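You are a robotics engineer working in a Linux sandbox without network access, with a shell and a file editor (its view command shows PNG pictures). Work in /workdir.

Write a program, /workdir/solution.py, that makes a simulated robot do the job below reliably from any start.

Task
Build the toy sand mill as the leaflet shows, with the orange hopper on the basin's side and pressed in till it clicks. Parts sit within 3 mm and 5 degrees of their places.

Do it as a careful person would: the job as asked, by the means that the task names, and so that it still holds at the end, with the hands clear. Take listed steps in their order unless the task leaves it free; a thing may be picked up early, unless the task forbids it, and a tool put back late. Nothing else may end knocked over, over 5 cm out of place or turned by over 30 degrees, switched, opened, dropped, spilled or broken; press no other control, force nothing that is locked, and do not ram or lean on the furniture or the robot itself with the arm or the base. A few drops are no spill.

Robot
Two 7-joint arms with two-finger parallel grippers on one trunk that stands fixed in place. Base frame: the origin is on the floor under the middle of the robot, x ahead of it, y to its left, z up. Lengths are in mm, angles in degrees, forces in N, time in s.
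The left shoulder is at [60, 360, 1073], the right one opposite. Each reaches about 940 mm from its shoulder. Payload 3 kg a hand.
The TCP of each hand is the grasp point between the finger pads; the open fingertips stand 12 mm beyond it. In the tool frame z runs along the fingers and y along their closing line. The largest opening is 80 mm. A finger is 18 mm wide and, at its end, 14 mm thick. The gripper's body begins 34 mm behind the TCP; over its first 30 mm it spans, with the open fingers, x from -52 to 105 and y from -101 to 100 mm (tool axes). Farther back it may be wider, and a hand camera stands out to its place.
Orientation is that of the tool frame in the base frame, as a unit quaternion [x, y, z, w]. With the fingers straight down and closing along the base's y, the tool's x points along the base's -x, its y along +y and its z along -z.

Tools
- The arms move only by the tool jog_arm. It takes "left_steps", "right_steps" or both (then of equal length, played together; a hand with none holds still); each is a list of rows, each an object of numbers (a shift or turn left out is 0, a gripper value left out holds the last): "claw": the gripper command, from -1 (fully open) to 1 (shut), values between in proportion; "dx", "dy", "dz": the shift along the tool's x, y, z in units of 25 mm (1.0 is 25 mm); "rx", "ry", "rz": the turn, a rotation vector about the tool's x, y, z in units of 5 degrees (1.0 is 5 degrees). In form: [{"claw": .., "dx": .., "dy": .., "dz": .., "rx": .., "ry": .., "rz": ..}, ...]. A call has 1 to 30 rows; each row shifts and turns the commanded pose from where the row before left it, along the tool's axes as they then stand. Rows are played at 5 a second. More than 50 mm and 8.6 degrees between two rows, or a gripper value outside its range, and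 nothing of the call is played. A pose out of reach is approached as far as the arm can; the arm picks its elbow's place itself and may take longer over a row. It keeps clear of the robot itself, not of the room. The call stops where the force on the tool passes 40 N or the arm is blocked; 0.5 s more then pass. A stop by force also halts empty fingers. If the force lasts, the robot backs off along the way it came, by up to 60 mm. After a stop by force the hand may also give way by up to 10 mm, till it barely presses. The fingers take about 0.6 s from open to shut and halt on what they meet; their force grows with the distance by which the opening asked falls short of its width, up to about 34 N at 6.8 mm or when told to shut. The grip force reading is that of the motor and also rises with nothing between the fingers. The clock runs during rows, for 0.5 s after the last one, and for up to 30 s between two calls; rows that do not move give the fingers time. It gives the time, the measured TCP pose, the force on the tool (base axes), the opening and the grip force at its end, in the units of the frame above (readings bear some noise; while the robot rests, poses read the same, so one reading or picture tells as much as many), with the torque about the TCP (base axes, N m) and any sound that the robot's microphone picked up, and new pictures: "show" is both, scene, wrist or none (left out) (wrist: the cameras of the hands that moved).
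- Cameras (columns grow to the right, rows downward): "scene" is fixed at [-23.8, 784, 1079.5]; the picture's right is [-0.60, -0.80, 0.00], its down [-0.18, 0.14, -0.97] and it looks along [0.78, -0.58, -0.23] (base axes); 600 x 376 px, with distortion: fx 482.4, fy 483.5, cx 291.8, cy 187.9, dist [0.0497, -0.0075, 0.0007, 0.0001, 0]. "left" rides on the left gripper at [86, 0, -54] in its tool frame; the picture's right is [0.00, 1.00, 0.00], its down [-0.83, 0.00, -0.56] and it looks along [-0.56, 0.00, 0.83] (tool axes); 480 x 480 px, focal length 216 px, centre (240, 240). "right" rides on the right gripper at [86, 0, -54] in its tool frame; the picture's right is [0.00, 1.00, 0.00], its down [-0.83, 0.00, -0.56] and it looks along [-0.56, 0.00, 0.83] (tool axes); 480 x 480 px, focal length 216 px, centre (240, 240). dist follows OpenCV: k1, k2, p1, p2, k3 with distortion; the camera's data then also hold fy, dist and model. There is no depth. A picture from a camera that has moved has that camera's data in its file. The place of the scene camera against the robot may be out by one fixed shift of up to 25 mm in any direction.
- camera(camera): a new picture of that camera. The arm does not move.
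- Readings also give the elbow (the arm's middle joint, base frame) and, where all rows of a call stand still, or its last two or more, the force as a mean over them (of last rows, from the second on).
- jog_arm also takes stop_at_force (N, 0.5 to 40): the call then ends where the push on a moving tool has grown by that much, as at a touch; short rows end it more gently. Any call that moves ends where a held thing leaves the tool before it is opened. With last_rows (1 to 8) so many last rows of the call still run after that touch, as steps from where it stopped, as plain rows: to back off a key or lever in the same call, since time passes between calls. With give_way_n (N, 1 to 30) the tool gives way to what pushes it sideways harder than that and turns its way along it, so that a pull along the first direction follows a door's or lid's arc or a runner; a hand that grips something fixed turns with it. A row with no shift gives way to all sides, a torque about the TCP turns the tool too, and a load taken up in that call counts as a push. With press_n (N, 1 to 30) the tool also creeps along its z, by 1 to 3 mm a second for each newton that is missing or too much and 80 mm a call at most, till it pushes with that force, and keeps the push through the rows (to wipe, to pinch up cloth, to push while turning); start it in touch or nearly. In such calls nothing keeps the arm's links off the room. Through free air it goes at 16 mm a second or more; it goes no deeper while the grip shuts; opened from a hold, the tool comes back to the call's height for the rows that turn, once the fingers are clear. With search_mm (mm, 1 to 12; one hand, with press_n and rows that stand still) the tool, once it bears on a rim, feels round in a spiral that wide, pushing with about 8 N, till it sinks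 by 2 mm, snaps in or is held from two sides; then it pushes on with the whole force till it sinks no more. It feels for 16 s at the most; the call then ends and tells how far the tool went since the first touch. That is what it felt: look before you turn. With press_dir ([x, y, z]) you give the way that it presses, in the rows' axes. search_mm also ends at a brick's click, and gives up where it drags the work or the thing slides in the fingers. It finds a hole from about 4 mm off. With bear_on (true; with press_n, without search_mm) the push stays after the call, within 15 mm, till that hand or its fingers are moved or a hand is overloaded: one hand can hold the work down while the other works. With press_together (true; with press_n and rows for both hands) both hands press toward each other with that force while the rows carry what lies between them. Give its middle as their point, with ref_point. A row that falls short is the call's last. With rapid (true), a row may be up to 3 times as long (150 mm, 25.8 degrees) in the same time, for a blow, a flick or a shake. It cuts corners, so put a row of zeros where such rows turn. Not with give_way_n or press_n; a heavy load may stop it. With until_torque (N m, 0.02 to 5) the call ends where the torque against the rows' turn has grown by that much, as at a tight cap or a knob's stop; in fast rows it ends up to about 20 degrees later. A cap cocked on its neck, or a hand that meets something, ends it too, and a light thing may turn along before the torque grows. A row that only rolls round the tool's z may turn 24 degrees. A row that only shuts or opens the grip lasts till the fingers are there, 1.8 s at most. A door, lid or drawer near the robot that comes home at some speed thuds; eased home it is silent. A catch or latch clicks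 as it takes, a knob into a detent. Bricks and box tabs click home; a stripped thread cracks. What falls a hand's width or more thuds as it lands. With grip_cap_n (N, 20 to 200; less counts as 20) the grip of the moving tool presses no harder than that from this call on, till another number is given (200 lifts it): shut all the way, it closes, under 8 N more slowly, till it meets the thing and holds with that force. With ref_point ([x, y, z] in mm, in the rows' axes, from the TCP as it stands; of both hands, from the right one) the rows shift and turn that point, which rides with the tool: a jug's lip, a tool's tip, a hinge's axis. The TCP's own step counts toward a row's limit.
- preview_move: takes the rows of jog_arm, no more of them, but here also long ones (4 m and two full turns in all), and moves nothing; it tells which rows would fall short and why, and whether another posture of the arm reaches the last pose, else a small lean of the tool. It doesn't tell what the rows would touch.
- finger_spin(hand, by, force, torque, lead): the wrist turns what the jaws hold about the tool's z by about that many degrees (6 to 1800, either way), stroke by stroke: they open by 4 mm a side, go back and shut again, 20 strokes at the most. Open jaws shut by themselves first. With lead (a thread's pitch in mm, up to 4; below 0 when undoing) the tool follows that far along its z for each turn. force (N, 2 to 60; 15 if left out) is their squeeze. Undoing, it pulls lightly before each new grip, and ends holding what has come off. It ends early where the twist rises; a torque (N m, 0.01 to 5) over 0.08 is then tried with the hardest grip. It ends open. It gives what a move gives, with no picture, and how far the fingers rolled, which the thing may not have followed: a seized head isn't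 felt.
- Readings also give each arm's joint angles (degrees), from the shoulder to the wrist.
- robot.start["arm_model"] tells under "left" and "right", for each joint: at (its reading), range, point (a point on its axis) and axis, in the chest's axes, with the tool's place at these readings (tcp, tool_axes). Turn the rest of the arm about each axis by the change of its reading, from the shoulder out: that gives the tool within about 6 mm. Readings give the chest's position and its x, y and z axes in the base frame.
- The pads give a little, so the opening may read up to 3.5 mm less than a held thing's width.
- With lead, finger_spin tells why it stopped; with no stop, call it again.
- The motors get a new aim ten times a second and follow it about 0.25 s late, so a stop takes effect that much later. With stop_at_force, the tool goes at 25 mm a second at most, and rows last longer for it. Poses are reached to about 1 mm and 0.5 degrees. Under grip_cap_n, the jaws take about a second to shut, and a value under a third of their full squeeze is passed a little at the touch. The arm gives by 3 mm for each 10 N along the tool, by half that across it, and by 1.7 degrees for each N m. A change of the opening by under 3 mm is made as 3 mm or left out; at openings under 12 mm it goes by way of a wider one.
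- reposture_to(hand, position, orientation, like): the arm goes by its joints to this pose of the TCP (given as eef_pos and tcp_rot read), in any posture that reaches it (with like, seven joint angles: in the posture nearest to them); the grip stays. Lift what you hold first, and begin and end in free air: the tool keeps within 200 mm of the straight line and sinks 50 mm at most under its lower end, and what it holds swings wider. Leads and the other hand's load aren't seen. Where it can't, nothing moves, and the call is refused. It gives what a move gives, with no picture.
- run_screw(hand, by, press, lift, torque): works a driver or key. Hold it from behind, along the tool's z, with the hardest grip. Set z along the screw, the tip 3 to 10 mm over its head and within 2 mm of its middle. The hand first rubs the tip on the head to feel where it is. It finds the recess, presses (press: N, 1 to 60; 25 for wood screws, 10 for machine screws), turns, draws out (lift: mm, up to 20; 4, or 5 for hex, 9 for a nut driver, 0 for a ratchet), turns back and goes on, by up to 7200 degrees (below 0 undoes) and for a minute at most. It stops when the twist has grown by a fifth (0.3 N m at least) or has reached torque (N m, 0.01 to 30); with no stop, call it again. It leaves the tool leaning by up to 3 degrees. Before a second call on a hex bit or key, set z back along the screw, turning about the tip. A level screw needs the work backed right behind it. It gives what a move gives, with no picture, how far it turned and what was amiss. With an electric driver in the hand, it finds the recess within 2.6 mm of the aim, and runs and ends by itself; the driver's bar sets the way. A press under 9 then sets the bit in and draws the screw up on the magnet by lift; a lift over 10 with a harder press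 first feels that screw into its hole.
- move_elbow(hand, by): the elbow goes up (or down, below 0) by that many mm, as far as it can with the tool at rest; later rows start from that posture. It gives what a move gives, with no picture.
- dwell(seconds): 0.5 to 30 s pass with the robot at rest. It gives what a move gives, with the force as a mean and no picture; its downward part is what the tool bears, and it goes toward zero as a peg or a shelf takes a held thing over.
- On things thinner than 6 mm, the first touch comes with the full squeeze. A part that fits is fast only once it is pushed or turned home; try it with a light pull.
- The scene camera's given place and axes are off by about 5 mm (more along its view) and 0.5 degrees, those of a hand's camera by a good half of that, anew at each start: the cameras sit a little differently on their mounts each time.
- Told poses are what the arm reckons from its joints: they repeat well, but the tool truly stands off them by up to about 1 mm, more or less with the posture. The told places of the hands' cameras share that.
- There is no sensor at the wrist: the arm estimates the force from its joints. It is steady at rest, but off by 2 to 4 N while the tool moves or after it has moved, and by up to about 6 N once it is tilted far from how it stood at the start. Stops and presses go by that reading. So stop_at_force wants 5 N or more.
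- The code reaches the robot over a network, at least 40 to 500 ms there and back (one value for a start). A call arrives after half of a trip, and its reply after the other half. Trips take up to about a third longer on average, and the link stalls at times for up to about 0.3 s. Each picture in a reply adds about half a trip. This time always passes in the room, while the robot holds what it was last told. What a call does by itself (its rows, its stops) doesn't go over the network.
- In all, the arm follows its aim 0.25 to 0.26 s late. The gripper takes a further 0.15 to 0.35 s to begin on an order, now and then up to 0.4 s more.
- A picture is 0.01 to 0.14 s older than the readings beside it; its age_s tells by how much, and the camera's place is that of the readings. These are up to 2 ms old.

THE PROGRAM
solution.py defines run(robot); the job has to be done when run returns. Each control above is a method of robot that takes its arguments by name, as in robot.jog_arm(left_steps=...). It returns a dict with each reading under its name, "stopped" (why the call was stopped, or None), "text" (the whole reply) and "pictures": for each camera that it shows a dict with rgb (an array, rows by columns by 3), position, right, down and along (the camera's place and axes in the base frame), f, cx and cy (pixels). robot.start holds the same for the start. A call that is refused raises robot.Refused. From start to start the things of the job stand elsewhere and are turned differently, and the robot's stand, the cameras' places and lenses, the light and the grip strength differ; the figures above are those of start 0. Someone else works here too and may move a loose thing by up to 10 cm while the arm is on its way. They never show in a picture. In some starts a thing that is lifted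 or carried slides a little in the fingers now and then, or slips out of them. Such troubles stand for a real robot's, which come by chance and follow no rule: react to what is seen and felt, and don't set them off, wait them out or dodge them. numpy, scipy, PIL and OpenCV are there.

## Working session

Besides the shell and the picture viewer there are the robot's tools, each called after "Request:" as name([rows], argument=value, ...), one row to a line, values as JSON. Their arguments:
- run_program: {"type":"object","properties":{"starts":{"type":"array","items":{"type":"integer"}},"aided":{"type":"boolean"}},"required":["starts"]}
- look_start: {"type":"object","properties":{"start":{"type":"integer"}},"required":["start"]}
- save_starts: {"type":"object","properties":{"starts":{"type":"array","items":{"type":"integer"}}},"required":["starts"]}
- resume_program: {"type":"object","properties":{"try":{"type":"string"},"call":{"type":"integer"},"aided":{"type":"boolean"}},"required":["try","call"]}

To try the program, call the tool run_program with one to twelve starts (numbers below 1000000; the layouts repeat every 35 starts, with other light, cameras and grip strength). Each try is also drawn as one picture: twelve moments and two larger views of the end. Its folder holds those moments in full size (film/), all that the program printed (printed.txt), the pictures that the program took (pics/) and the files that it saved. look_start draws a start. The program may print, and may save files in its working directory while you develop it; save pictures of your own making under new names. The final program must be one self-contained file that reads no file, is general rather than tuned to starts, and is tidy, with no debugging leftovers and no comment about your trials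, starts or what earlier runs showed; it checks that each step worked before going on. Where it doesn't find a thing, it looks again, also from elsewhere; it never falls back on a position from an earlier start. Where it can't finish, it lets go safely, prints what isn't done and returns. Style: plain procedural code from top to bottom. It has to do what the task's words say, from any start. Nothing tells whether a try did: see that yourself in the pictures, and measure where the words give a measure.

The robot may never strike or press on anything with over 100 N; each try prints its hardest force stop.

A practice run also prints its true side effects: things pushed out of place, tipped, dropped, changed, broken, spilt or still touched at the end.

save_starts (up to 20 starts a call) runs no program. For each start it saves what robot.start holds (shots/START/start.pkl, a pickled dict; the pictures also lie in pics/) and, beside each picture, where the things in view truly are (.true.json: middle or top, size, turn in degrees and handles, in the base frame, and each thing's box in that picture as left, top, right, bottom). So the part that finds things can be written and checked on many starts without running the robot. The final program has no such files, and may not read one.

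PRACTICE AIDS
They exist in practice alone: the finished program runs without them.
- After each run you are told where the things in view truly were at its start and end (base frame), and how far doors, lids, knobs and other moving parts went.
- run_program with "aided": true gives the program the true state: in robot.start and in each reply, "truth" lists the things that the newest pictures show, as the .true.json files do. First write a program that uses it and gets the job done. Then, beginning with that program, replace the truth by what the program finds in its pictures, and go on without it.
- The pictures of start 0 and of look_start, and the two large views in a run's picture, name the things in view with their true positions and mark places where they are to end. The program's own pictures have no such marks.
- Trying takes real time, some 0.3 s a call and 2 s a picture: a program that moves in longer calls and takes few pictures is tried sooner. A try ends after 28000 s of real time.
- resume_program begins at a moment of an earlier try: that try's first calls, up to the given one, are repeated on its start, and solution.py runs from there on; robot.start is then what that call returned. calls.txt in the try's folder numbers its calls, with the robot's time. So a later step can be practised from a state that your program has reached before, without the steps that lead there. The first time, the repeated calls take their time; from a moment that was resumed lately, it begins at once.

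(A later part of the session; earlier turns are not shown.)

```bash
cd /workdir && cat src/20_vision.py src/30_find.py
```

```text
# ---------------------------------------------------------------- pictures

# Points on the black pad's outline, y counted from the pad's face, each with its outward direction.
PAD_MARKS = np.array([(9, y, 8.95, 0, 0, 1) for y in (2.5, 4.5, 6.5)]
                     + [(9, 9.2, z, 0, 1, 0) for z in (-2, 1, 4, 6)]
                     + [(x, 8.47, -5.6, 0, 1, 0) for x in (6, 2, -2, -6)]
                     + [(-9, y, -5.45, 0, 0, -1) for y in (2.5, 4.5, 6.5)])
FINGER_OUTLINE = [box(-10, 10, -2, 15, -7, 11),
                  np.vstack([box(-10, 10, 7, 17, -6, -5), box(-12, 12, 16, 34, -32, -30)]),
                  box(-14, 14, 8, 50, -40, -24)]


def nominal_mount(hand):
    """The camera's pose in the tool frame, as the robot reckons it."""
    return shift(86, -SIDE[hand], -54) @ turn("y", -34.2) @ turn("z", 90)


def ramp(values, middle, half):
    return np.clip(0.5 + (values - middle) / (2 * half), 0, 1)


def colour_maps(rgb):
    """For each of the colours, how surely each pixel has it, from 0 to 255."""
    hue, saturation, value = cv2.split(cv2.cvtColor(rgb, cv2.COLOR_RGB2HSV))
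    chroma = saturation * value
    maps = []
    for low, high, least in HUES.values():
        off = np.abs((hue - (low + high) / 2 + 180) % 360 - 180)
        maps.append((1 - ramp(off, (high - low) / 2, 2)) * ramp(chroma / (value + 6), least, 0.1))
    plain = 1 - np.max(maps, axis=0)
    level = float(np.percentile(value[:300], 65))
    dark = 1 - ramp(value, 0.38 * level, 0.1 * level)
    ground = np.where((plain > 0.5) & (dark < 0.5), value, level).clip(0, 255).astype(np.uint8)
    ground = cv2.resize(cv2.medianBlur(ground[::6, ::6].copy(), 27), value.shape[::-1])
    bright = ramp(value / (ground + 1.0), 1.12, 0.07) * (1 - ramp(saturation, 0.17, 0.05))
    maps += [dark * (1 - ramp(chroma, 20, 6)), plain * (1 - dark), bright]
    return (np.array(maps) * 255).astype(np.uint8)


def project(view, points):
    seen = carry(inverse(view["camera"]), points)
    return seen[..., :2] / np.maximum(seen[..., 2:], 1) * view["f"] + view["centre"]


def sample(image, pixels):
    if not len(pixels):
        return np.zeros(pixels.shape[:-1] + image.shape[2:])
    grid = pixels.astype(np.float32).reshape(len(pixels), -1, 2).clip(-9, 9999)
    values = cv2.remap(image, grid, None, cv2.INTER_LINEAR, borderMode=cv2.BORDER_REPLICATE)
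    return values.reshape(pixels.shape[:-1] + image.shape[2:])


def mount_view(view, mount):
    """Places a view's camera and masks what its own hand covers."""
    view["camera"] = view["tool"] @ mount
    free = np.zeros(view["rgb"].shape[:2], np.uint8)
    free[3:int(project(view, carry(view["tool"], [0, 0, -24]))[1]), 3:-3] = 255
    for side, corners in itertools.product((1, -1), FINGER_OUTLINE):
        pixels = project(view, carry(view["tool"], (corners + [0, view["width"] / 2, 0]) * [1, side, 1]))
        cv2.fillConvexPoly(free, cv2.convexHull(pixels.round().astype(np.int32)), 0)
    view["free"] = free


def make_view(world, hand, picture):
    told = shift(*picture["position"])
    told[:3, :3] = Rotation.from_matrix(np.c_[picture["right"], picture["down"], picture["along"]]).as_matrix()
    rgb = cv2.GaussianBlur((picture["rgb"] / world["cast"][hand]).astype(np.float32), (0, 0), 0.7)
    view = {"hand": hand, "tool": told @ inverse(nominal_mount(hand)), "width": world["reading"][hand + "_width"],
            "rgb": rgb, "maps": colour_maps(rgb), "f": picture["f"],
            "centre": np.array([picture["cx"], picture["cy"]]) - 0.5}
    mount_view(view, world["mount"][hand])
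    return view


def look(world, hand):
    view = make_view(world, hand, world["robot"].camera(camera=hand)["pictures"][hand])
    if world["held"]:
        world["held"]["pose"] = view["tool"] @ world["held"]["in_hand"]
    return view


def colour_cast(picture):
    """A camera's colour cast, from the white gripper body at the picture's foot."""
    body = np.median(picture["rgb"][-50:].reshape(-1, 3), axis=0) * [1.02, 1, 0.97]
    return body / body.mean()


# ---------------------------------------------------------------- fitting shapes to pictures

def first_hit(thing, eye, points):
    """Where the rays from the eye through the points enter a thing: 1 at the point, infinite for a miss."""
    form, back = shape(thing["kind"]), inverse(thing["pose"])
    eye = carry(back, eye)
    rays = carry(back, points) - eye
    hit = np.full(len(rays), np.inf)
    to_middle = form["middle"] - eye
    near = to_middle @ to_middle - (unit(rays) @ to_middle) ** 2 < form["radius"] ** 2
    if near.any():
        normals = form["planes"][:, :3]
        rate = rays[near] @ normals.T + 1e-9
        cross = -(normals @ eye + form["planes"][:, 3] + 0.2) / rate
        enter = np.maximum.reduceat(np.where(rate < 0, cross, 0), form["first"], axis=1)
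        leave = np.minimum.reduceat(np.where(rate > 0, cross, np.inf), form["first"], axis=1)
        hit[near] = np.where(enter < leave, enter, np.inf).min(axis=1)
    return hit


def in_sight(world, view, thing, points):
    """Which of a thing's points are in the picture and hidden by nothing."""
    seen = sample(view["free"], project(view, points)) > 250
    for other in [thing, *others_than(world, thing)]:
        if seen.any():
            seen[seen] = first_hit(other, view["camera"][:3, 3], points[seen]) > 0.995
    return seen


def others_than(world, *things):
    return [other for other in world["things"]
            if not other["lost"] and all(other is not thing for thing in things)]


def visible_edges(world, view, thing):
    """A thing's edge points in sight: place, pixel, outward normal, colour, and whether on its outline."""
    form, pose, eye = shape(thing["kind"]), thing["pose"], view["camera"][:3, 3]
    to_eye = unit(carry(inverse(pose), eye) - form["edge"])
    a, b = np.sum(to_eye * form["face_a"], axis=1), np.sum(to_eye * form["face_b"], axis=1)
    grazed = (a > 0) != (b > 0)
    chosen = np.flatnonzero(grazed | (form["sharp"] & (a > 0.12) & (b > 0.12)))
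    chosen = chosen[in_sight(world, view, thing, carry(pose, form["edge"][chosen]))]
    edge = form["edge"][chosen]
    pixels = project(view, carry(pose, edge))
    normals = unit(project(view, carry(pose, edge + 0.2 * form["along"][chosen])) - pixels)[:, ::-1] * [1, -1]
    outward = project(view, carry(pose, edge + 0.2 * (form["face_a"] + form["face_b"])[chosen])) - pixels
    normals *= np.where(np.sum(outward * normals, axis=1) < 0, -1, 1)[:, None]
    misses = [np.isinf(first_hit(thing, eye, carry(view["camera"], np.c_[
        (pixels + aside * normals - view["centre"]) / view["f"], np.ones(len(pixels))]))) for aside in (2, 3, -3)]
    outer = grazed[chosen] & misses[0]
    keep = outer | ~(misses[1] | misses[2])
    return carry(pose, edge[keep]), pixels[keep], normals[keep], form["edge_colour"][chosen[keep]], outer[keep]


def cross_sections(pixels, normals, reach):
    return pixels[:, None] + np.arange(-reach - 2, reach + 2.1, 0.5)[:, None] * normals[:, None]


def strongest_steps(view, sections, normals, gate, reach):
    """The offset in pixels of the best step in colour along each section, and a weight for it."""
    aside = 0.7 * (normals[:, ::-1] * [1, -1])[:, None]
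    profile = (sample(view["rgb"], sections - aside) + sample(view["rgb"], sections + aside)) / 2
    slope = norm(profile[:, 5:-3] - profile[:, 3:-5])
    peak = np.zeros(slope.shape, bool)
    peak[:, 1:-1] = (slope[:, 1:-1] >= slope[:, :-2]) & (slope[:, 1:-1] > slope[:, 2:])
    offsets = np.arange(-reach, reach + 0.1, 0.5)
    best = np.argmax(np.sqrt(slope) * gate * peak * np.exp(-0.5 * (offsets / reach) ** 2), axis=1)
    rows, best = np.arange(len(best)), best.clip(1, len(offsets) - 2)
    before, at, after = slope[rows, best - 1], slope[rows, best], slope[rows, best + 1]
    fine = np.clip(0.25 * (after - before) / np.maximum(2 * at - before - after, 1e-6), -0.5, 0.5)
    return offsets[best] + fine, ramp(at * gate[rows, best] * peak[rows, best], 8, 5)


def match_edges(world, view, thing, reach):
    """Pairs a thing's edge points with the picture's edges up to reach pixels away."""
    points, pixels, normals, colours, outer = visible_edges(world, view, thing)
    sections = cross_sections(pixels, normals, reach)
    share = np.zeros(sections.shape[:2])
    for colour in np.unique(colours):
        share[colours == colour] = sample(view["maps"][colour], sections[colours == colour]) / 255
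    inside, outside = share[:, :-8], share[:, 8:]
    gate = np.where((outer & (colours != WHITE))[:, None], inside * (1.05 - outside), np.maximum(inside, outside))
    gate = gate * (sample(view["free"], sections[:, 4:-4]) > 250)
    offsets, weights = strongest_steps(view, sections, normals, gate, reach)
    return {"points": points, "normals": normals, "offsets": offsets, "weights": weights, "outer": outer}


def match_pads(view, reach):
    marks = np.vstack([(PAD_MARKS + [0, view["width"] / 2, 0, 0, 0, 0]) * [1, side, 1, 1, side, 1]
                       for side in (1, -1)])
    points = carry(view["tool"], marks[:, :3])
    pixels = project(view, points)
    normals = unit(project(view, carry(view["tool"], marks[:, :3] + 0.2 * marks[:, 3:])) - pixels)
    along = np.where(marks[:, 4:5] == 0, [0, 1, 0], np.where(marks[:, :1] == 9, [0, 0, 1], [1, 0, 0]))
    tangents = unit(project(view, carry(view["tool"], marks[:, :3] + 0.2 * along)) - pixels)
    normals = unit(normals - tangents * np.sum(normals * tangents, axis=1)[:, None])
    sections = cross_sections(pixels, normals, reach)
    light = sample(view["rgb"], sections).mean(axis=2) + 10
    gate = ramp(light[:, 8:] / light[:, :-8], 1.6, 0.4) * (1 - ramp(light[:, :-8], 100, 25))
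    offsets, weights = strongest_steps(view, sections, normals, gate, reach)
    return {"points": points, "normals": normals, "offsets": offsets, "weights": weights}


def sensitivity(view, match, frame):
    """How many pixels each matched point moves along its normal for a twist of it in the given frame."""
    seen = carry(inverse(view["camera"]), match["points"])
    depthwise = -np.sum(match["normals"] * seen[:, :2], axis=1) / seen[:, 2]
    slope = np.c_[match["normals"], depthwise] * view["f"] / seen[:, 2:] @ view["camera"][:3, :3].T @ frame[:3, :3]
    return np.c_[slope, np.cross(carry(inverse(frame), match["points"]), slope)]


def improved(twists, slack, terms, reach):
    """One robust least-squares step for twists that are each expected to stay within their slack.

    A term is a match with the rows of the twists that it depends on and its sensitivity to them.
    """
    normal = np.diag(1 / slack.ravel() ** 2)
    pull = -normal @ twists.ravel()
    for match, rows, slopes in terms:
        columns = (6 * np.array(rows)[:, None] + np.arange(6)).ravel()
        weighted = slopes.T * match["weights"] / (1 + (3 * match["offsets"] / reach) ** 2)
        normal[np.ix_(columns, columns)] += weighted @ slopes
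        pull[columns] += weighted @ match["offsets"]
    return twists + np.linalg.solve(normal, pull).reshape(twists.shape)


def slack_of(x, y, z, about_x, about_y, about_z):
    return np.array([x, y, z, *np.radians([about_x, about_y, about_z])])


ON_TABLE = slack_of(10, 10, 0.3, 0.05, 0.05, 15)
LYING = slack_of(10, 10, 1.5, 4, 4, 15)


def fit(world, things, views, slack, reaches=(6, 4, 3, 2, 2), frame=None):
    """Moves things, as one body, onto their edges in the views."""
    frame = shift(*middle_of(things[0])) if frame is None else frame
    before = [inverse(frame) @ thing["pose"] for thing in things]
    motion = np.zeros(6)
    for reach in reaches:
        matches = [(view, match_edges(world, view, thing, reach)) for view in views for thing in things]
        terms = [(match, [0], sensitivity(view, match, frame @ shift(*motion[:3]))) for view, match in matches]
        motion = improved(motion, slack, terms, reach)
        for thing, pose in zip(things, before):
            thing["pose"] = frame @ twist(motion) @ pose


def calibrate(world, views, reaches):
    """Fits the cameras' mounts to the finger pads and to the parts found so far, and the table's height."""
    things = [thing for thing in others_than(world) if thing["kind"] not in ("leaflet", "ball")]
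    slack = np.array([slack_of(3, 3, 3, 0.25, 0.25, 0.25)] * 2 + [slack_of(0.01, 0.01, 15, 1e-4, 1e-4, 1e-4)]
                     + [slack_of(0.35, 0.35, 0.35, 0.06, 0.06, 0.06)] * len(views)
                     + [slack_of(10, 10, 0.1, 0.05, 0.05, 10)] * len(things))
    twists = np.zeros(slack.shape)
    table, frames = world["table"], [shift(*thing["pose"][:3, 3]) for thing in things]
    before = [inverse(frame) @ raised(thing["pose"], table - lowest(thing["kind"], thing["pose"]))
              for frame, thing in zip(frames, things)]
    for k, hand in enumerate(HANDS):
        error = inverse(nominal_mount(hand)) @ world["mount"][hand]
        twists[k] = *error[:3, 3], *rotvec(error)
    for reach in reaches:
        terms = []
        for v, view in enumerate(views, 3):
            k = HANDS.index(view["hand"])
            mount_view(view, world["mount"][view["hand"]])
            match = match_pads(view, reach)
            terms.append((match, [k], -sensitivity(view, match, view["camera"])))
            view["camera"] = view["tool"] @ twist(twists[v]) @ world["mount"][view["hand"]]
            for t, (thing, frame) in enumerate(zip(things, frames), 3 + len(views)):
                if gap(frame, view["camera"])[0] < 520:
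                    match = match_edges(world, view, thing, reach)
                    own = sensitivity(view, match, frame)
                    slopes = np.c_[-sensitivity(view, match, view["camera"]), own,
                                   -sensitivity(view, match, view["tool"]), own]
                    terms.append((match, [k, 2, v, t], slopes))
        twists = improved(twists, slack, terms, reach)
        world["mount"] = {hand: nominal_mount(hand) @ twist(twists[k]) for k, hand in enumerate(HANDS)}
        for motion, thing, frame, pose in zip(twists[3 + len(views):], things, frames, before):
            thing["pose"] = raised(frame @ twist(motion) @ pose, twists[2, 2])
            world["table"] = table + twists[2, 2]
    for view in views:
        mount_view(view, world["mount"][view["hand"]])


def colour_share(world, view, thing):
    """Of a thing's skin in sight, the pixels that have its colour, and all of them."""
    form, pose = shape(thing["kind"]), thing["pose"]
    to_eye = carry(inverse(pose), view["camera"][:3, 3]) - form["skin"]
    area = np.sum(unit(to_eye) * form["normal"], axis=1) * (3 * view["f"] / norm(to_eye)) ** 2
    chosen = np.flatnonzero(area > 0)
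    chosen = chosen[in_sight(world, view, thing, carry(pose, form["skin"][chosen]))]
    columns, rows = project(view, carry(pose, form["skin"][chosen])).round().astype(int).T
    return np.array([area[chosen] @ view["maps"][form["skin_colour"][chosen], rows, columns] / 255,
                     area[chosen].sum()])


def likeness(world, things, views):
    """How well the views bear things out, from 0 to 1, by their edges and their colours."""
    coloured, pixels = sum(colour_share(world, view, thing) for view in views for thing in things)
    found, expected = 0.0, 3.0
    for view, thing in itertools.product(views, things):
        match = match_edges(world, view, thing, 3)
        counts = np.where(match["outer"], 1, 0.7 if thing["kind"] == "bridge" else 0.2)
        found += counts @ (match["weights"] * (1 - ramp(np.abs(match["offsets"]), 1.3, 0.6)))
        expected += counts.sum()
    return found / expected * min(1.0, coloured / (0.7 * pixels + 1))


# ---------------------------------------------------------------- finding things

CELL = 4
WORKSPACE = (280, -720, 1240, 900)
CONVINCING = 0.5


def evidence(views, colour, height, area):
    """A map of a level plane, indexed by x and y: how much the views agree that it has a colour there."""
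    size = (int((area[3] - area[1]) / CELL), int((area[2] - area[0]) / CELL))
    plane = np.array([[0, CELL, area[0]], [CELL, 0, area[1]], [0, 0, height], [0, 0, 1]], float)
    x, y = area[0] + CELL * np.arange(size[1])[:, None], area[1] + CELL * np.arange(size[0])
    votes, voters = np.zeros(size[::-1], np.float32), np.full(size[::-1], 0.3, np.float32)
    for view in views:
        lens = np.array([[view["f"], 0, view["centre"][0]], [0, view["f"], view["centre"][1]], [0, 0, 1]])
        to_pixels = lens @ (inverse(view["camera"]) @ plane)[:3]
        if "tinted" not in view:
            view["tinted"] = view["maps"][:BLACK].max(axis=0)
        own, tinted, free = (
            cv2.warpPerspective(image, to_pixels, size, flags=cv2.WARP_INVERSE_MAP | cv2.INTER_LINEAR)
            / np.float32(255) for image in (view["maps"][colour], view["tinted"], view["free"]))
        eye, along = view["camera"][:3, 3], view["camera"][:3, 2]
        ahead = (x - eye[0]) * along[0] + (y - eye[1]) * along[1] + (height - eye[2]) * along[2]
        free *= (ahead > 40) & (ahead < 750)
        votes += free * own
        voters += free * (1 - 0.7 * np.maximum(tinted - own, 0))
    return votes / voters


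@functools.cache
def probes(kind, rest_number):
    """Points that tell a resting thing from its surroundings: place, colour and weight."""
    form, rest, random = shape(kind), rests(kind)[rest_number], np.random.default_rng(0)
    points, normals = carry(rest, form["skin"]), form["normal"] @ rest[:3, :3].T
    colours = form["skin_colour"]
    if kind == "bridge":
        colours = np.where((normals[:, 2] > 0.5) & (points[:, 2] > 20), BRIGHT, WHITE)
    used = np.unique(colours[colours != WHITE])
    rows = []
    for colour in used:
        own = random.permutation(np.flatnonzero(colours == colour))
        around = points[own] + 9 * normals[own]
        if kind in ("bridge", "leaflet"):
            around = points[own] + 14 * unit(np.cross(normals[own], random.normal(size=(len(own), 3))))
        around = around[(norm(around[:, None] - points[own]).min(axis=1) > 6) & (around[:, 2] > 0)]
        groups = [(points[own] - normals[own], 1.0), (around, -0.8)]
        if kind == "bridge" and rest_number == 0:
            holes = np.vstack([ring(5, 52, x, count=6) for x in (HOPPER_X, FLAG_X)])
            solid = norm(points[own, None] - holes).min(axis=1) > 9
            groups = [(points[own[solid]], 1.5), (around, -0.7), (holes, -0.7)]
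        for group, weight in groups:
            group = group[:72 // len(used)]
            rows += [(point, colour, weight / len(group) / len(used)) for point in group]
    return rows


def sweep(world, thing, rest_number, views, area, layers):
    """The best scores and poses for a thing resting somewhere in the area; layers keeps the evidence."""
    kind, table = thing["kind"], world["table"]
    marks, rest = probes(kind, rest_number), rests(kind)[rest_number]
    points = np.array([point for point, _, _ in marks])
    border = 1 + int(norm(points[:, :2]).max() / CELL)
    maps = []
    for point, colour, weight in marks:
        key = (colour, CELL * round((table + point[2]) / CELL))
        if key not in layers:
            layers[key] = evidence(views, *key, area)
        maps.append(np.pad(layers[key] * np.float32(weight), border))
    rows, columns = np.array(maps[0].shape) - 2 * border
    is_round = kind in ("hopper", "strainer", "ball") and abs(rest[2, 2]) > 0.99
    yaws = [0] if is_round else range(-60, 61, 2) if kind == "leaflet" else range(0, 360, 10)
    scores = np.zeros((len(yaws), rows, columns), np.float32)
    for score, yaw in zip(scores, yaws):
        cells = border + np.round(carry(turn("z", yaw), points)[:, :2] / CELL).astype(int)
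        for layer, (i, j) in zip(maps, cells):
            score += layer[i:i + rows, j:j + columns]
    best = []
    for _ in range(40):
        k, i, j = np.unravel_index(scores.argmax(), scores.shape)
        pose = shift(area[0] + CELL * i, area[1] + CELL * j, table) @ turn("z", yaws[k]) @ rest
        if len(best) < 5 and scores[k, i, j] > 0.08 and not overlaps(world, thing, pose):
            best.append((float(scores[k, i, j]), pose))
        alike = np.abs((np.array(yaws) - yaws[k] + 90) % 180 - 90) < 25
        scores[alike, max(i - 6, 0):i + 7, max(j - 6, 0):j + 7] = -1
    return [(score, pose) for score, pose in best if score > 0.5 * best[0][0]]


def nearest_views(views, thing, count=5):
    middle = middle_of(thing)
    return sorted(views, key=lambda view: norm(view["camera"][:3, 3] - middle)
                  + 1000 * (sample(view["free"], project(view, middle[None]))[0] < 250))[:count]


def overlaps(world, thing, pose):
    """Whether a thing would stand inside another one or behind the leaflet's face."""
    points = carry(pose, shape(thing["kind"])["cloud"])
    for other in others_than(world, thing):
        local = carry(inverse(other["pose"]), points)
        if other["kind"] == "leaflet":
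            local = carry(inverse(SHEET), local)
            if np.mean(local[:, 0] > np.where(np.abs(local[:, 1]) < 220, 0, 150)) > 0.15:
                return True
        elif norm(local).min() < 130 and np.mean(depth_in(shape(other["kind"])["pieces"], local) > -2) > 0.3:
            return True
    return False


def hunt(world, thing, views, area=WORKSPACE, fallen=False):
    """Searches the views for a thing and, where it shows convincingly, sets its pose."""
    kind, last, layers, trials = thing["kind"], thing["pose"], {}, []
    for k in range(len(rests(kind)) if fallen else 1):
        for score, pose in sweep(world, thing, k, views, area, layers):
            if kind == "leaflet":
                trials.append((score, 2 * score, pose))
                continue
            centre = shift(*carry(pose, shape(kind)["middle"]))
            for yaw in (0, 180) if kind in ("bridge", "base") or k > 0 else (0,):
                thing["pose"] = centre @ turn("z", yaw) @ inverse(centre) @ pose
                near = nearest_views(views, thing)
                fit(world, [thing], near, LYING if k else ON_TABLE, (12, 9, 7, 5, 4, 3, 2))
                if not overlaps(world, thing, thing["pose"]):
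                    match = likeness(world, [thing], near)
                    trials.append((match + 0.5 * score, match, thing["pose"]))
    _, match, pose = max(trials, key=lambda trial: trial[0], default=(0, 0, last))
    thing["lost"] = match < CONVINCING
    thing["pose"] = last if thing["lost"] else pose
    return match


def guess_table(views):
    """The table's height to a few millimetres: that at which the views agree best on the mill's base."""
    def agreement(height):
        yellow = evidence(views, COLOURS.index("yellow"), height + PLATE_TOP, WORKSPACE)
        return (cv2.blur(yellow ** 4, (45, 45)) - 0.5 * cv2.blur(yellow, (45, 45))).max()
    top = min(view["camera"][2, 3] for view in views)
    return max(np.arange(top - 480, top - 200, 4), key=agreement)
```

```bash
cd /workdir && cat src/40_arm.py src/50_plan.py
```

```text
# ---------------------------------------------------------------- arms

def forward(arm, joints):
    """For rows of joint angles: the tool's axes and place and each joint's axis and place, from the chest."""
    spin, offset = np.tile(np.eye(3), (len(joints), 1, 1)), np.zeros((len(joints), 3))
    axes, points = [], []
    for k, (axis, point) in enumerate(zip(np.array(arm["axis"]), np.array(arm["point"]))):
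        axes.append(spin @ axis)
        points.append(spin @ point + offset)
        spin = spin @ Rotation.from_rotvec(np.radians(joints[:, k:k + 1] - arm["at"][k]) * axis).as_matrix()
        offset = points[-1] - spin @ point
    return (spin @ np.array(arm["tool_axes"]).T, spin @ np.array(arm["tcp"]) + offset,
            np.stack(axes, axis=1), np.stack(points, axis=1))


def shoulder(world, hand):
    return world["chest"] + world["arm"][hand]["point"][0]


def lean_and_roll(world, hand, pose):
    """A tool's lean from the vertical as a rotation vector, and its roll as the last joint would read it."""
    lean = tilted_onto(pose[:3, 2])
    yaw = bearing(-(lean @ pose)[:3, 0]) - bearing(pose[:3, 3] - shoulder(world, hand))
    middle = np.mean(world["arm"][hand]["range"][6])
    return -rotvec(lean), (SIDE[hand] * yaw - middle + 180) % 360 - 180 + middle


def postures(world, hand, poses):
    """Elbow-up joint angles for tool poses, their strain (infinite out of reach) and the joints' places."""
    arm, poses = world["arm"][hand], np.array(poses)
    low, high = np.array(arm["range"], float).T + [[8], [-8]]
    low[3], low[4], high[4] = 42, -110, 110
    joints = np.tile([0.0, 25, 0, 105, 0, 55, 0], (len(poses), 1))
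    out = poses[:, :3, 3] - 200 * poses[:, :3, 2] - shoulder(world, hand)
    heading = np.degrees(np.arctan2(out[:, 1], out[:, 0]))
    yaw = np.degrees(np.arctan2(-poses[:, 1, 0] - poses[:, 0, 1], poses[:, 1, 1] - poses[:, 0, 0]))
    middle = (low[6] + high[6]) / 2
    joints[:, 0] = -SIDE[hand] * heading
    joints[:, 6] = (SIDE[hand] * (yaw - heading) - middle + 180) % 360 - 180 + middle
    moving = [0, 1, 3, 4, 5, 6]
    for _ in range(12):
        spin, place, axes, points = forward(arm, joints)
        turning = Rotation.from_matrix(poses[:, :3, :3] @ spin.transpose(0, 2, 1)).as_rotvec()
        error = np.c_[(poses[:, :3, 3] - world["chest"] - place) / 400, turning]
        slopes = np.concatenate([np.cross(axes, place[:, None] - points) / 400, axes], axis=2)[:, moving]
        step = np.linalg.solve(slopes @ slopes.transpose(0, 2, 1) + 1e-3 * np.eye(6), slopes @ error[..., None])
        joints[:, moving] += np.degrees(step[..., 0]).clip(-25, 25)
        joints = joints.clip(low, high)
    room = np.minimum(joints - low, high - joints)
    strain = np.sum(np.maximum(1 - room / 20, 0) ** 2, axis=1) + np.maximum(1 - joints[:, 5] / 20, 0) ** 2
    strain[(norm(error) > 0.003) | (joints[:, 5] < 6)] = np.inf
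    return joints, strain, points + world["chest"]


def tool_pose(world, hand):
    pose = shift(*world["reading"][hand + "_eef_pos"])
    pose[:3, :3] = Rotation.from_quat(world["reading"][hand + "_tcp_rot"]).as_matrix()
    return pose


def opening_of(world, hand):
    return world["reading"][hand + "_width"]


def check_hold(world, hand):
    thing = world["held"]
    if thing and opening_of(world, hand) < 0.85 * thing["width"] - 1:
        thing["pose"], thing["lost"], world["held"] = tool_pose(world, hand) @ thing["in_hand"], True, None
        raise Setback(f"the {NAMES[thing['kind']]} slipped out of the fingers")


def jog(world, hand, goals=(), step=40, spin=8, opening=None, still=0, **options):
    """Moves the tool in straight lines through the goals. Returns why it was stopped, or None."""
    marks = [world["aim"][hand]]
    for goal in goals:
        distance, angle = gap(marks[-1], goal)
        count = max(1, int(np.ceil(max(distance / step, angle / spin))))
        marks += [blend(marks[-1], goal, (k + 1) / count) for k in range(count)]
    marks += [marks[-1]] * still
    rows = []
    for a, b in zip(marks, marks[1:]):
        change = inverse(a) @ b
        numbers = np.r_[change[:3, 3] / 25, np.degrees(rotvec(change)) / 5].round(6)
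        rows.append(dict(zip(("dx", "dy", "dz", "rx", "ry", "rz"), numbers.tolist())))
        if opening is not None:
            rows[-1]["claw"] = float(np.clip(1 - opening / 40, -1, 1))
    for first in range(0, len(rows), 30):
        world["reading"] = world["robot"].jog_arm(**{hand + "_steps": rows[first:first + 30]}, **options)
        aim, reached = marks[min(first + 30, len(rows))], tool_pose(world, hand)
        distance, angle = gap(aim, reached)
        # Rows count from the commanded pose, which the readings only tell to about a millimetre.
        on_course = not world["reading"]["stopped"] and distance < 2 and angle < 1
        world["aim"][hand] = blend(aim, reached, 0.3 * bool(len(goals))) if on_course else reached
        check_hold(world, hand)
        if world["reading"]["stopped"]:
            return world["reading"]["stopped"]
    return None


def set_fingers(world, hand, opening):
    jog(world, hand, opening=opening, still=3)


def straighten(world, hand):
    """Brings the elbow back up where turning the tool has let it wander."""
    pose = world["aim"][hand]
    joints, strain, _ = postures(world, hand, [pose])
    if np.isfinite(strain[0]) and np.abs(joints[0] - world["reading"][hand + "_joint angles"]).max() > 15:
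        try:
            world["reading"] = world["robot"].reposture_to(
                hand=hand, position=pose[:3, 3].tolist(), like=joints[0].tolist(),
                orientation=Rotation.from_matrix(pose[:3, :3]).as_quat().tolist())
        except world["robot"].Refused:
            return
        world["aim"][hand] = tool_pose(world, hand) if world["reading"]["stopped"] else pose
        check_hold(world, hand)


def arc(world, hand, start, goal):
    """Poses along a straight line, rolling the tool the way round that the last joint allows."""
    (lean_a, roll_a), (lean_b, roll_b) = lean_and_roll(world, hand, start), lean_and_roll(world, hand, goal)
    swing = angle_between(*unit(np.array([start[:2, 3], goal[:2, 3]]) - shoulder(world, hand)[:2]))
    turning = abs(roll_b - roll_a) + swing + np.degrees(norm(lean_b - lean_a))
    count = max(1, int(np.ceil(max(gap(start, goal)[0] / 30, turning / 7.5))))
    poses = []
    for share in np.arange(1, count) / count:
        place = start[:3, 3] + share * (goal[:3, 3] - start[:3, 3])
        yaw = bearing(place - shoulder(world, hand)) + SIDE[hand] * (roll_a + share * (roll_b - roll_a))
        poses.append(twist([*place, *(lean_a + share * (lean_b - lean_a))]) @ hand_pose([0, 0, 0], yaw))
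    return poses + [goal]


# ---------------------------------------------------------------- keeping clear

GRID = 2
MARGINS = (2, 6, 10, 16, 26)
TIGHTNESS = np.array([np.inf, 3.0, 1.0, 0.4, 0.15, 0.0])
REGRIP = 2.5


def box_skin(x0, x1, y0, y1, z0, z1, spacing):
    low, high = np.array([x0, y0, z0]), np.array([x1, y1, z1])
    lines = [np.linspace(a, b, 2 + int((b - a) / spacing)) for a, b in zip(low, high)]
    points = np.stack(np.meshgrid(*lines), axis=-1).reshape(-1, 3)
    return points[((points == low) | (points == high)).any(axis=1)]


@functools.cache
def hand_points(opening):
    """Points on the fingers, the palm, the camera, the box opposite it and the wrist, in the tool frame."""
    finger = np.vstack([box_skin(-9.5, 9.5, 0, 14.5, -6, 12, 5), box_skin(-11, 11, 6, 27, -34, -6, 7)])
    finger[:, 1] += opening / 2
    return np.vstack([finger, finger * [1, -1, 1], box_skin(-33, 33, -103, 103, -100, -34, 9),
                      box_skin(33, 107, -22, 22, -90, -34, 9), box_skin(-52, -33, -50, 50, -90, -34, 9),
                      box_skin(-55, 55, -55, 55, -260, -100, 20)]).astype(np.float32)


@functools.cache
def bulk(kind):
    """Points that mark the room a thing takes: the ball with its dish, the leaflet with the wall behind."""
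    points = [shape(kind)["skin"], shape(kind)["edge"], shape(kind)["corners"]]
    if kind == "ball":
        points += [ring(radius, 20, count=120) for radius in range(30, 72, 4)]
    if kind == "leaflet":
        points += [carry(SHEET, box_skin(-8, 0, -222, 222, 0, 308, 4)), box_skin(175, 240, -900, 900, 899, 900, 5)]
    return np.vstack(points)


def cells_of(points, maps):
    cells = ((points[..., :2] - np.float32(WORKSPACE[:2])) / GRID + 0.5).astype(int)
    return cells[..., 0].clip(0, maps.shape[0] - 1), cells[..., 1].clip(0, maps.shape[1] - 1)


def relief(world, things):
    """Height maps of the table with these things on it, one for each margin by which they are grown."""
    heights = np.zeros(np.subtract(WORKSPACE[2:], WORKSPACE[:2]) // GRID, np.float32)
    for thing in things:
        points = carry(thing["pose"], bulk(thing["kind"]))
        np.maximum.at(heights, cells_of(points, heights), np.float32(points[:, 2] - world["table"]))
    maps = []
    for margin, growth in zip(MARGINS, np.diff([0, *MARGINS]) // GRID):
        disc = np.hypot(*np.ogrid[-growth:growth + 1, -growth:growth + 1]) < growth + 0.5
        heights = cv2.dilate(heights, disc.astype(np.uint8))
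        maps.append(np.where(heights > 0, heights + 0.7 * margin, 1) + np.float32(world["table"]))
    return np.stack(maps, axis=-1)


def lift_needed(maps, points, poses):
    """For each pose of some points and each margin, how much higher they would have to be to be clear."""
    poses = np.array(poses, np.float32)
    placed = points @ poses[:, :3, :3].transpose(0, 2, 1) + poses[:, None, :3, 3]
    return (maps[cells_of(placed, maps)] - placed[..., 2:]).max(axis=1)


def forearm_lift(maps, joint_places):
    """For each posture, how much higher its forearm would have to be to be clear."""
    wrist, to_elbow = joint_places[:, 4], joint_places[:, 3] - joint_places[:, 4]
    aside = unit(np.cross(to_elbow, UP))
    spine = np.stack([wrist + share * to_elbow + side * 65 * (1 - share) * aside
                      for share in np.arange(0, 1, 0.1) for side in (-1, 0, 1)], axis=1)
    points = spine[:, :, None] + lathe([(0, -54), (30, -44), (48, -15)], count=6)
    return (maps[(*cells_of(points, maps), -1)] - points[..., 2]).max(axis=(1, 2))


def pose_costs(world, maps, hand, poses, opening):
    """How awkward tool poses are for a hand that comes down on them; infinite where it cannot."""
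    poses, costs = np.array(poses), np.full(len(poses), np.inf)
    wrists = poses[:, :3, 3] - 207 * poses[:, :3, 2]
    near = np.flatnonzero((poses[:, 2, 2] < -0.6) & (norm(wrists - shoulder(world, hand)) < 820))
    if len(near):
        costs[near] = TIGHTNESS[(lift_needed(maps, hand_points(opening), poses[near]) <= 0).sum(axis=1)]
    clear = np.flatnonzero(np.isfinite(costs))
    if len(clear):
        _, strain, places = postures(world, hand, np.vstack([poses[clear], raised(poses[clear], 70)]))
        costs[clear] += strain.reshape(2, -1).max(axis=0) + 3 * (1 + poses[clear, 2, 2])
        lift = forearm_lift(maps, places[:len(clear)])
        costs[clear] += np.where(lift > 0, np.inf, ramp(lift, -10, 10))
    return costs


def route(world, maps, hand, goal, points):
    """Tool poses across the table, high enough to be clear, from above the tool to above the goal."""
    start, base = world["aim"][hand], shoulder(world, hand)
    straight = [start] + arc(world, hand, start, goal)
    bow = np.sin(np.linspace(0, np.pi, len(straight))).clip(0) ** 0.5
    for level, pull in itertools.product((4, 2, 1, 0), (0, 40, 90, 160, 240)):
        if pull > 15 * len(straight):
            continue
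        path = np.array([shift(*(share * pull * unit((base - pose[:3, 3])[:2]))) @ pose
                         for share, pose in zip(bow, straight)])
        lift = lift_needed(maps, points, path)[:, level] + 2 + 2 * level
        for _ in range(3):
            heights = np.pad(path[:, 2, 3] + lift.clip(0), 1)
            heights = np.max([heights[:-2], heights[1:-1], heights[2:]], axis=0)
            path[:, 2, 3] = np.minimum(np.maximum.accumulate(heights), np.maximum.accumulate(heights[::-1])[::-1])
            _, strain, places = postures(world, hand, path)
            lift = 1.5 * forearm_lift(maps, places) + 5
            if not np.isfinite(strain[1:]).all():
                break
            if lift.max() <= 5:
                return list(path)
    return None


# ---------------------------------------------------------------- choosing grips

def pinches(kind):
    """Where the pads can go on a part: place, the hand's yaws, width, opening, and a cost."""
    if kind in FRAME_HEIGHT:
        top = FRAME_HEIGHT[kind]
        return [((0, 0, top - 14), [0], 16, 30, 0.3), ((0, 0, top - 10), [90], 52, 66, 0)]
    return {"wheel": [((0, 0, 33), [90], 40, 56, 0), ((0, 0, 26), [0], 36, 48, 0.5)],
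            "bridge": [((0, 0, 44), [0, 180], 74, 80, 0),
                       ((0, 32, 44), [90, 270], 52, 66, 2), ((0, -32, 44), [90, 270], 52, 66, 2)],
            "hopper": [((0, 0, 48), [0], 58, 74, 0)],
            "strainer": [((0, 0, 28), [0], 14, 26, 0), ((0, 0, 32), [0], 14, 26, 0.8)],
            "flag": [((0, 0, 62), [0, 180], 5, 20, 0), ((0, 0, 50), range(30, 360, 60), 5, 64, 2)]}[kind]


@functools.cache
def grips(kind):
    """The ways to hold a part: the tool's pose in the part's frame, width, opening and cost."""
    found = []
    for place, yaws, width, opening, cost in pinches(kind):
        for yaw, lean in itertools.product(yaws, range(-45, 46, 15)):
            pose = hand_pose(place, yaw, lean)
            closing = np.vstack([hand_points(between) for between in range(width + 4, opening, 10)])
            if depth_in(shape(kind)["pieces"], carry(pose, closing)).max() < -0.4:
                found.append({"pose": pose, "width": width, "opening": opening, "cost": cost})
    return found


def grip_costs(world, maps, kind, poses):
    """For each pose of a part, each hand, each grip and each of the part's symmetries: the cost to hold it so."""
    tools = (np.array(poses)[:, None, None] @ np.array(symmetries(kind))
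             @ np.array([grip["pose"] for grip in grips(kind)])[:, None])
    openings = np.array([grip["opening"] for grip in grips(kind)])
    costs = np.zeros((len(poses), len(HANDS), *tools.shape[1:3]))
    for (h, hand), opening in itertools.product(enumerate(HANDS), set(openings)):
        some = tools[:, openings == opening]
        costs[:, h, openings == opening] = pose_costs(
            world, maps, hand, some.reshape(-1, 4, 4), opening).reshape(some.shape[:3])
    return costs + np.array([grip["cost"] / 2 for grip in grips(kind)])[:, None]


def free_spots(world, maps, kind):
    """Roomy places on the table to stand a part, those in reach of both arms first."""
    room = GRID * cv2.distanceTransform((maps[..., 0] < world["table"] + 2).astype(np.uint8), cv2.DIST_L2, 5)
    spots = np.stack(np.mgrid[WORKSPACE[0]:WORKSPACE[2]:15, WORKSPACE[1]:WORKSPACE[3]:15], axis=-1).reshape(-1, 2)
    room = room[cells_of(spots, maps)] - norm(shape(kind)["corners"][:, :2]).max()
    far = np.array([norm(spots - shoulder(world, hand)[:2]) for hand in HANDS])
    merit = room.clip(None, 70) - 0.25 * (far.max(axis=0) - 720).clip(0, 160) - (far.min(axis=0) - 720).clip(0)
    usable = (room > 14) & (spots @ world["tabletop"][:, :2].T + world["tabletop"][:, 2] < 0).all(axis=1)
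    chosen = []
    for spot in spots[usable][np.argsort(-merit[usable])]:
        if len(chosen) < 12 and all(norm(spot - other) > 65 for other in chosen):
            chosen.append(spot)
    return chosen


def plan(world, thing, goal, coming=()):
    """The first move on the best way to bring a part to its goal, directly or by setting it down to regrip.

    Where other things are coming first, the part is only moved to where they will not hem it in.
    """
    kind, others = thing["kind"], others_than(world, thing)
    now = relief(world, others)
    then = relief(world, [*others, *coming]) if coming else now
    picks = grip_costs(world, now, kind, [thing["pose"]])[0]
    places = grip_costs(world, then, kind, [goal]).min(axis=3)
    targets, costs = [goal], places + (np.inf if coming else 0)
    if (picks.min(axis=2) + costs).min() > REGRIP + places.min():
        yaws = [0] if kind in ("hopper", "strainer") else range(0, 180, 45)
        targets += [shift(*spot, world["table"]) @ turn("z", yaw) @ rests(kind)[0]
                    for spot in free_spots(world, then, kind) for yaw in yaws]
    if len(targets) > 1:
        there, onward = grip_costs(world, then, kind, targets[1:]).min(axis=3), places[0]
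        for _ in range(2):
            stops = there + REGRIP + (there + onward).min(axis=(1, 2), keepdims=True)
            onward = np.minimum(onward, stops.min(axis=0))
        costs = np.vstack([costs, stops])
    total = costs[..., None] + picks
    target, h, g, twin = np.unravel_index(total.argmin(), total.shape)
    return {"cost": total.min(), "thing": thing, "hand": HANDS[h], "grip": grips(kind)[g],
            "from": thing["pose"] @ symmetries(kind)[twin], "to": targets[target], "final": target == 0}
```

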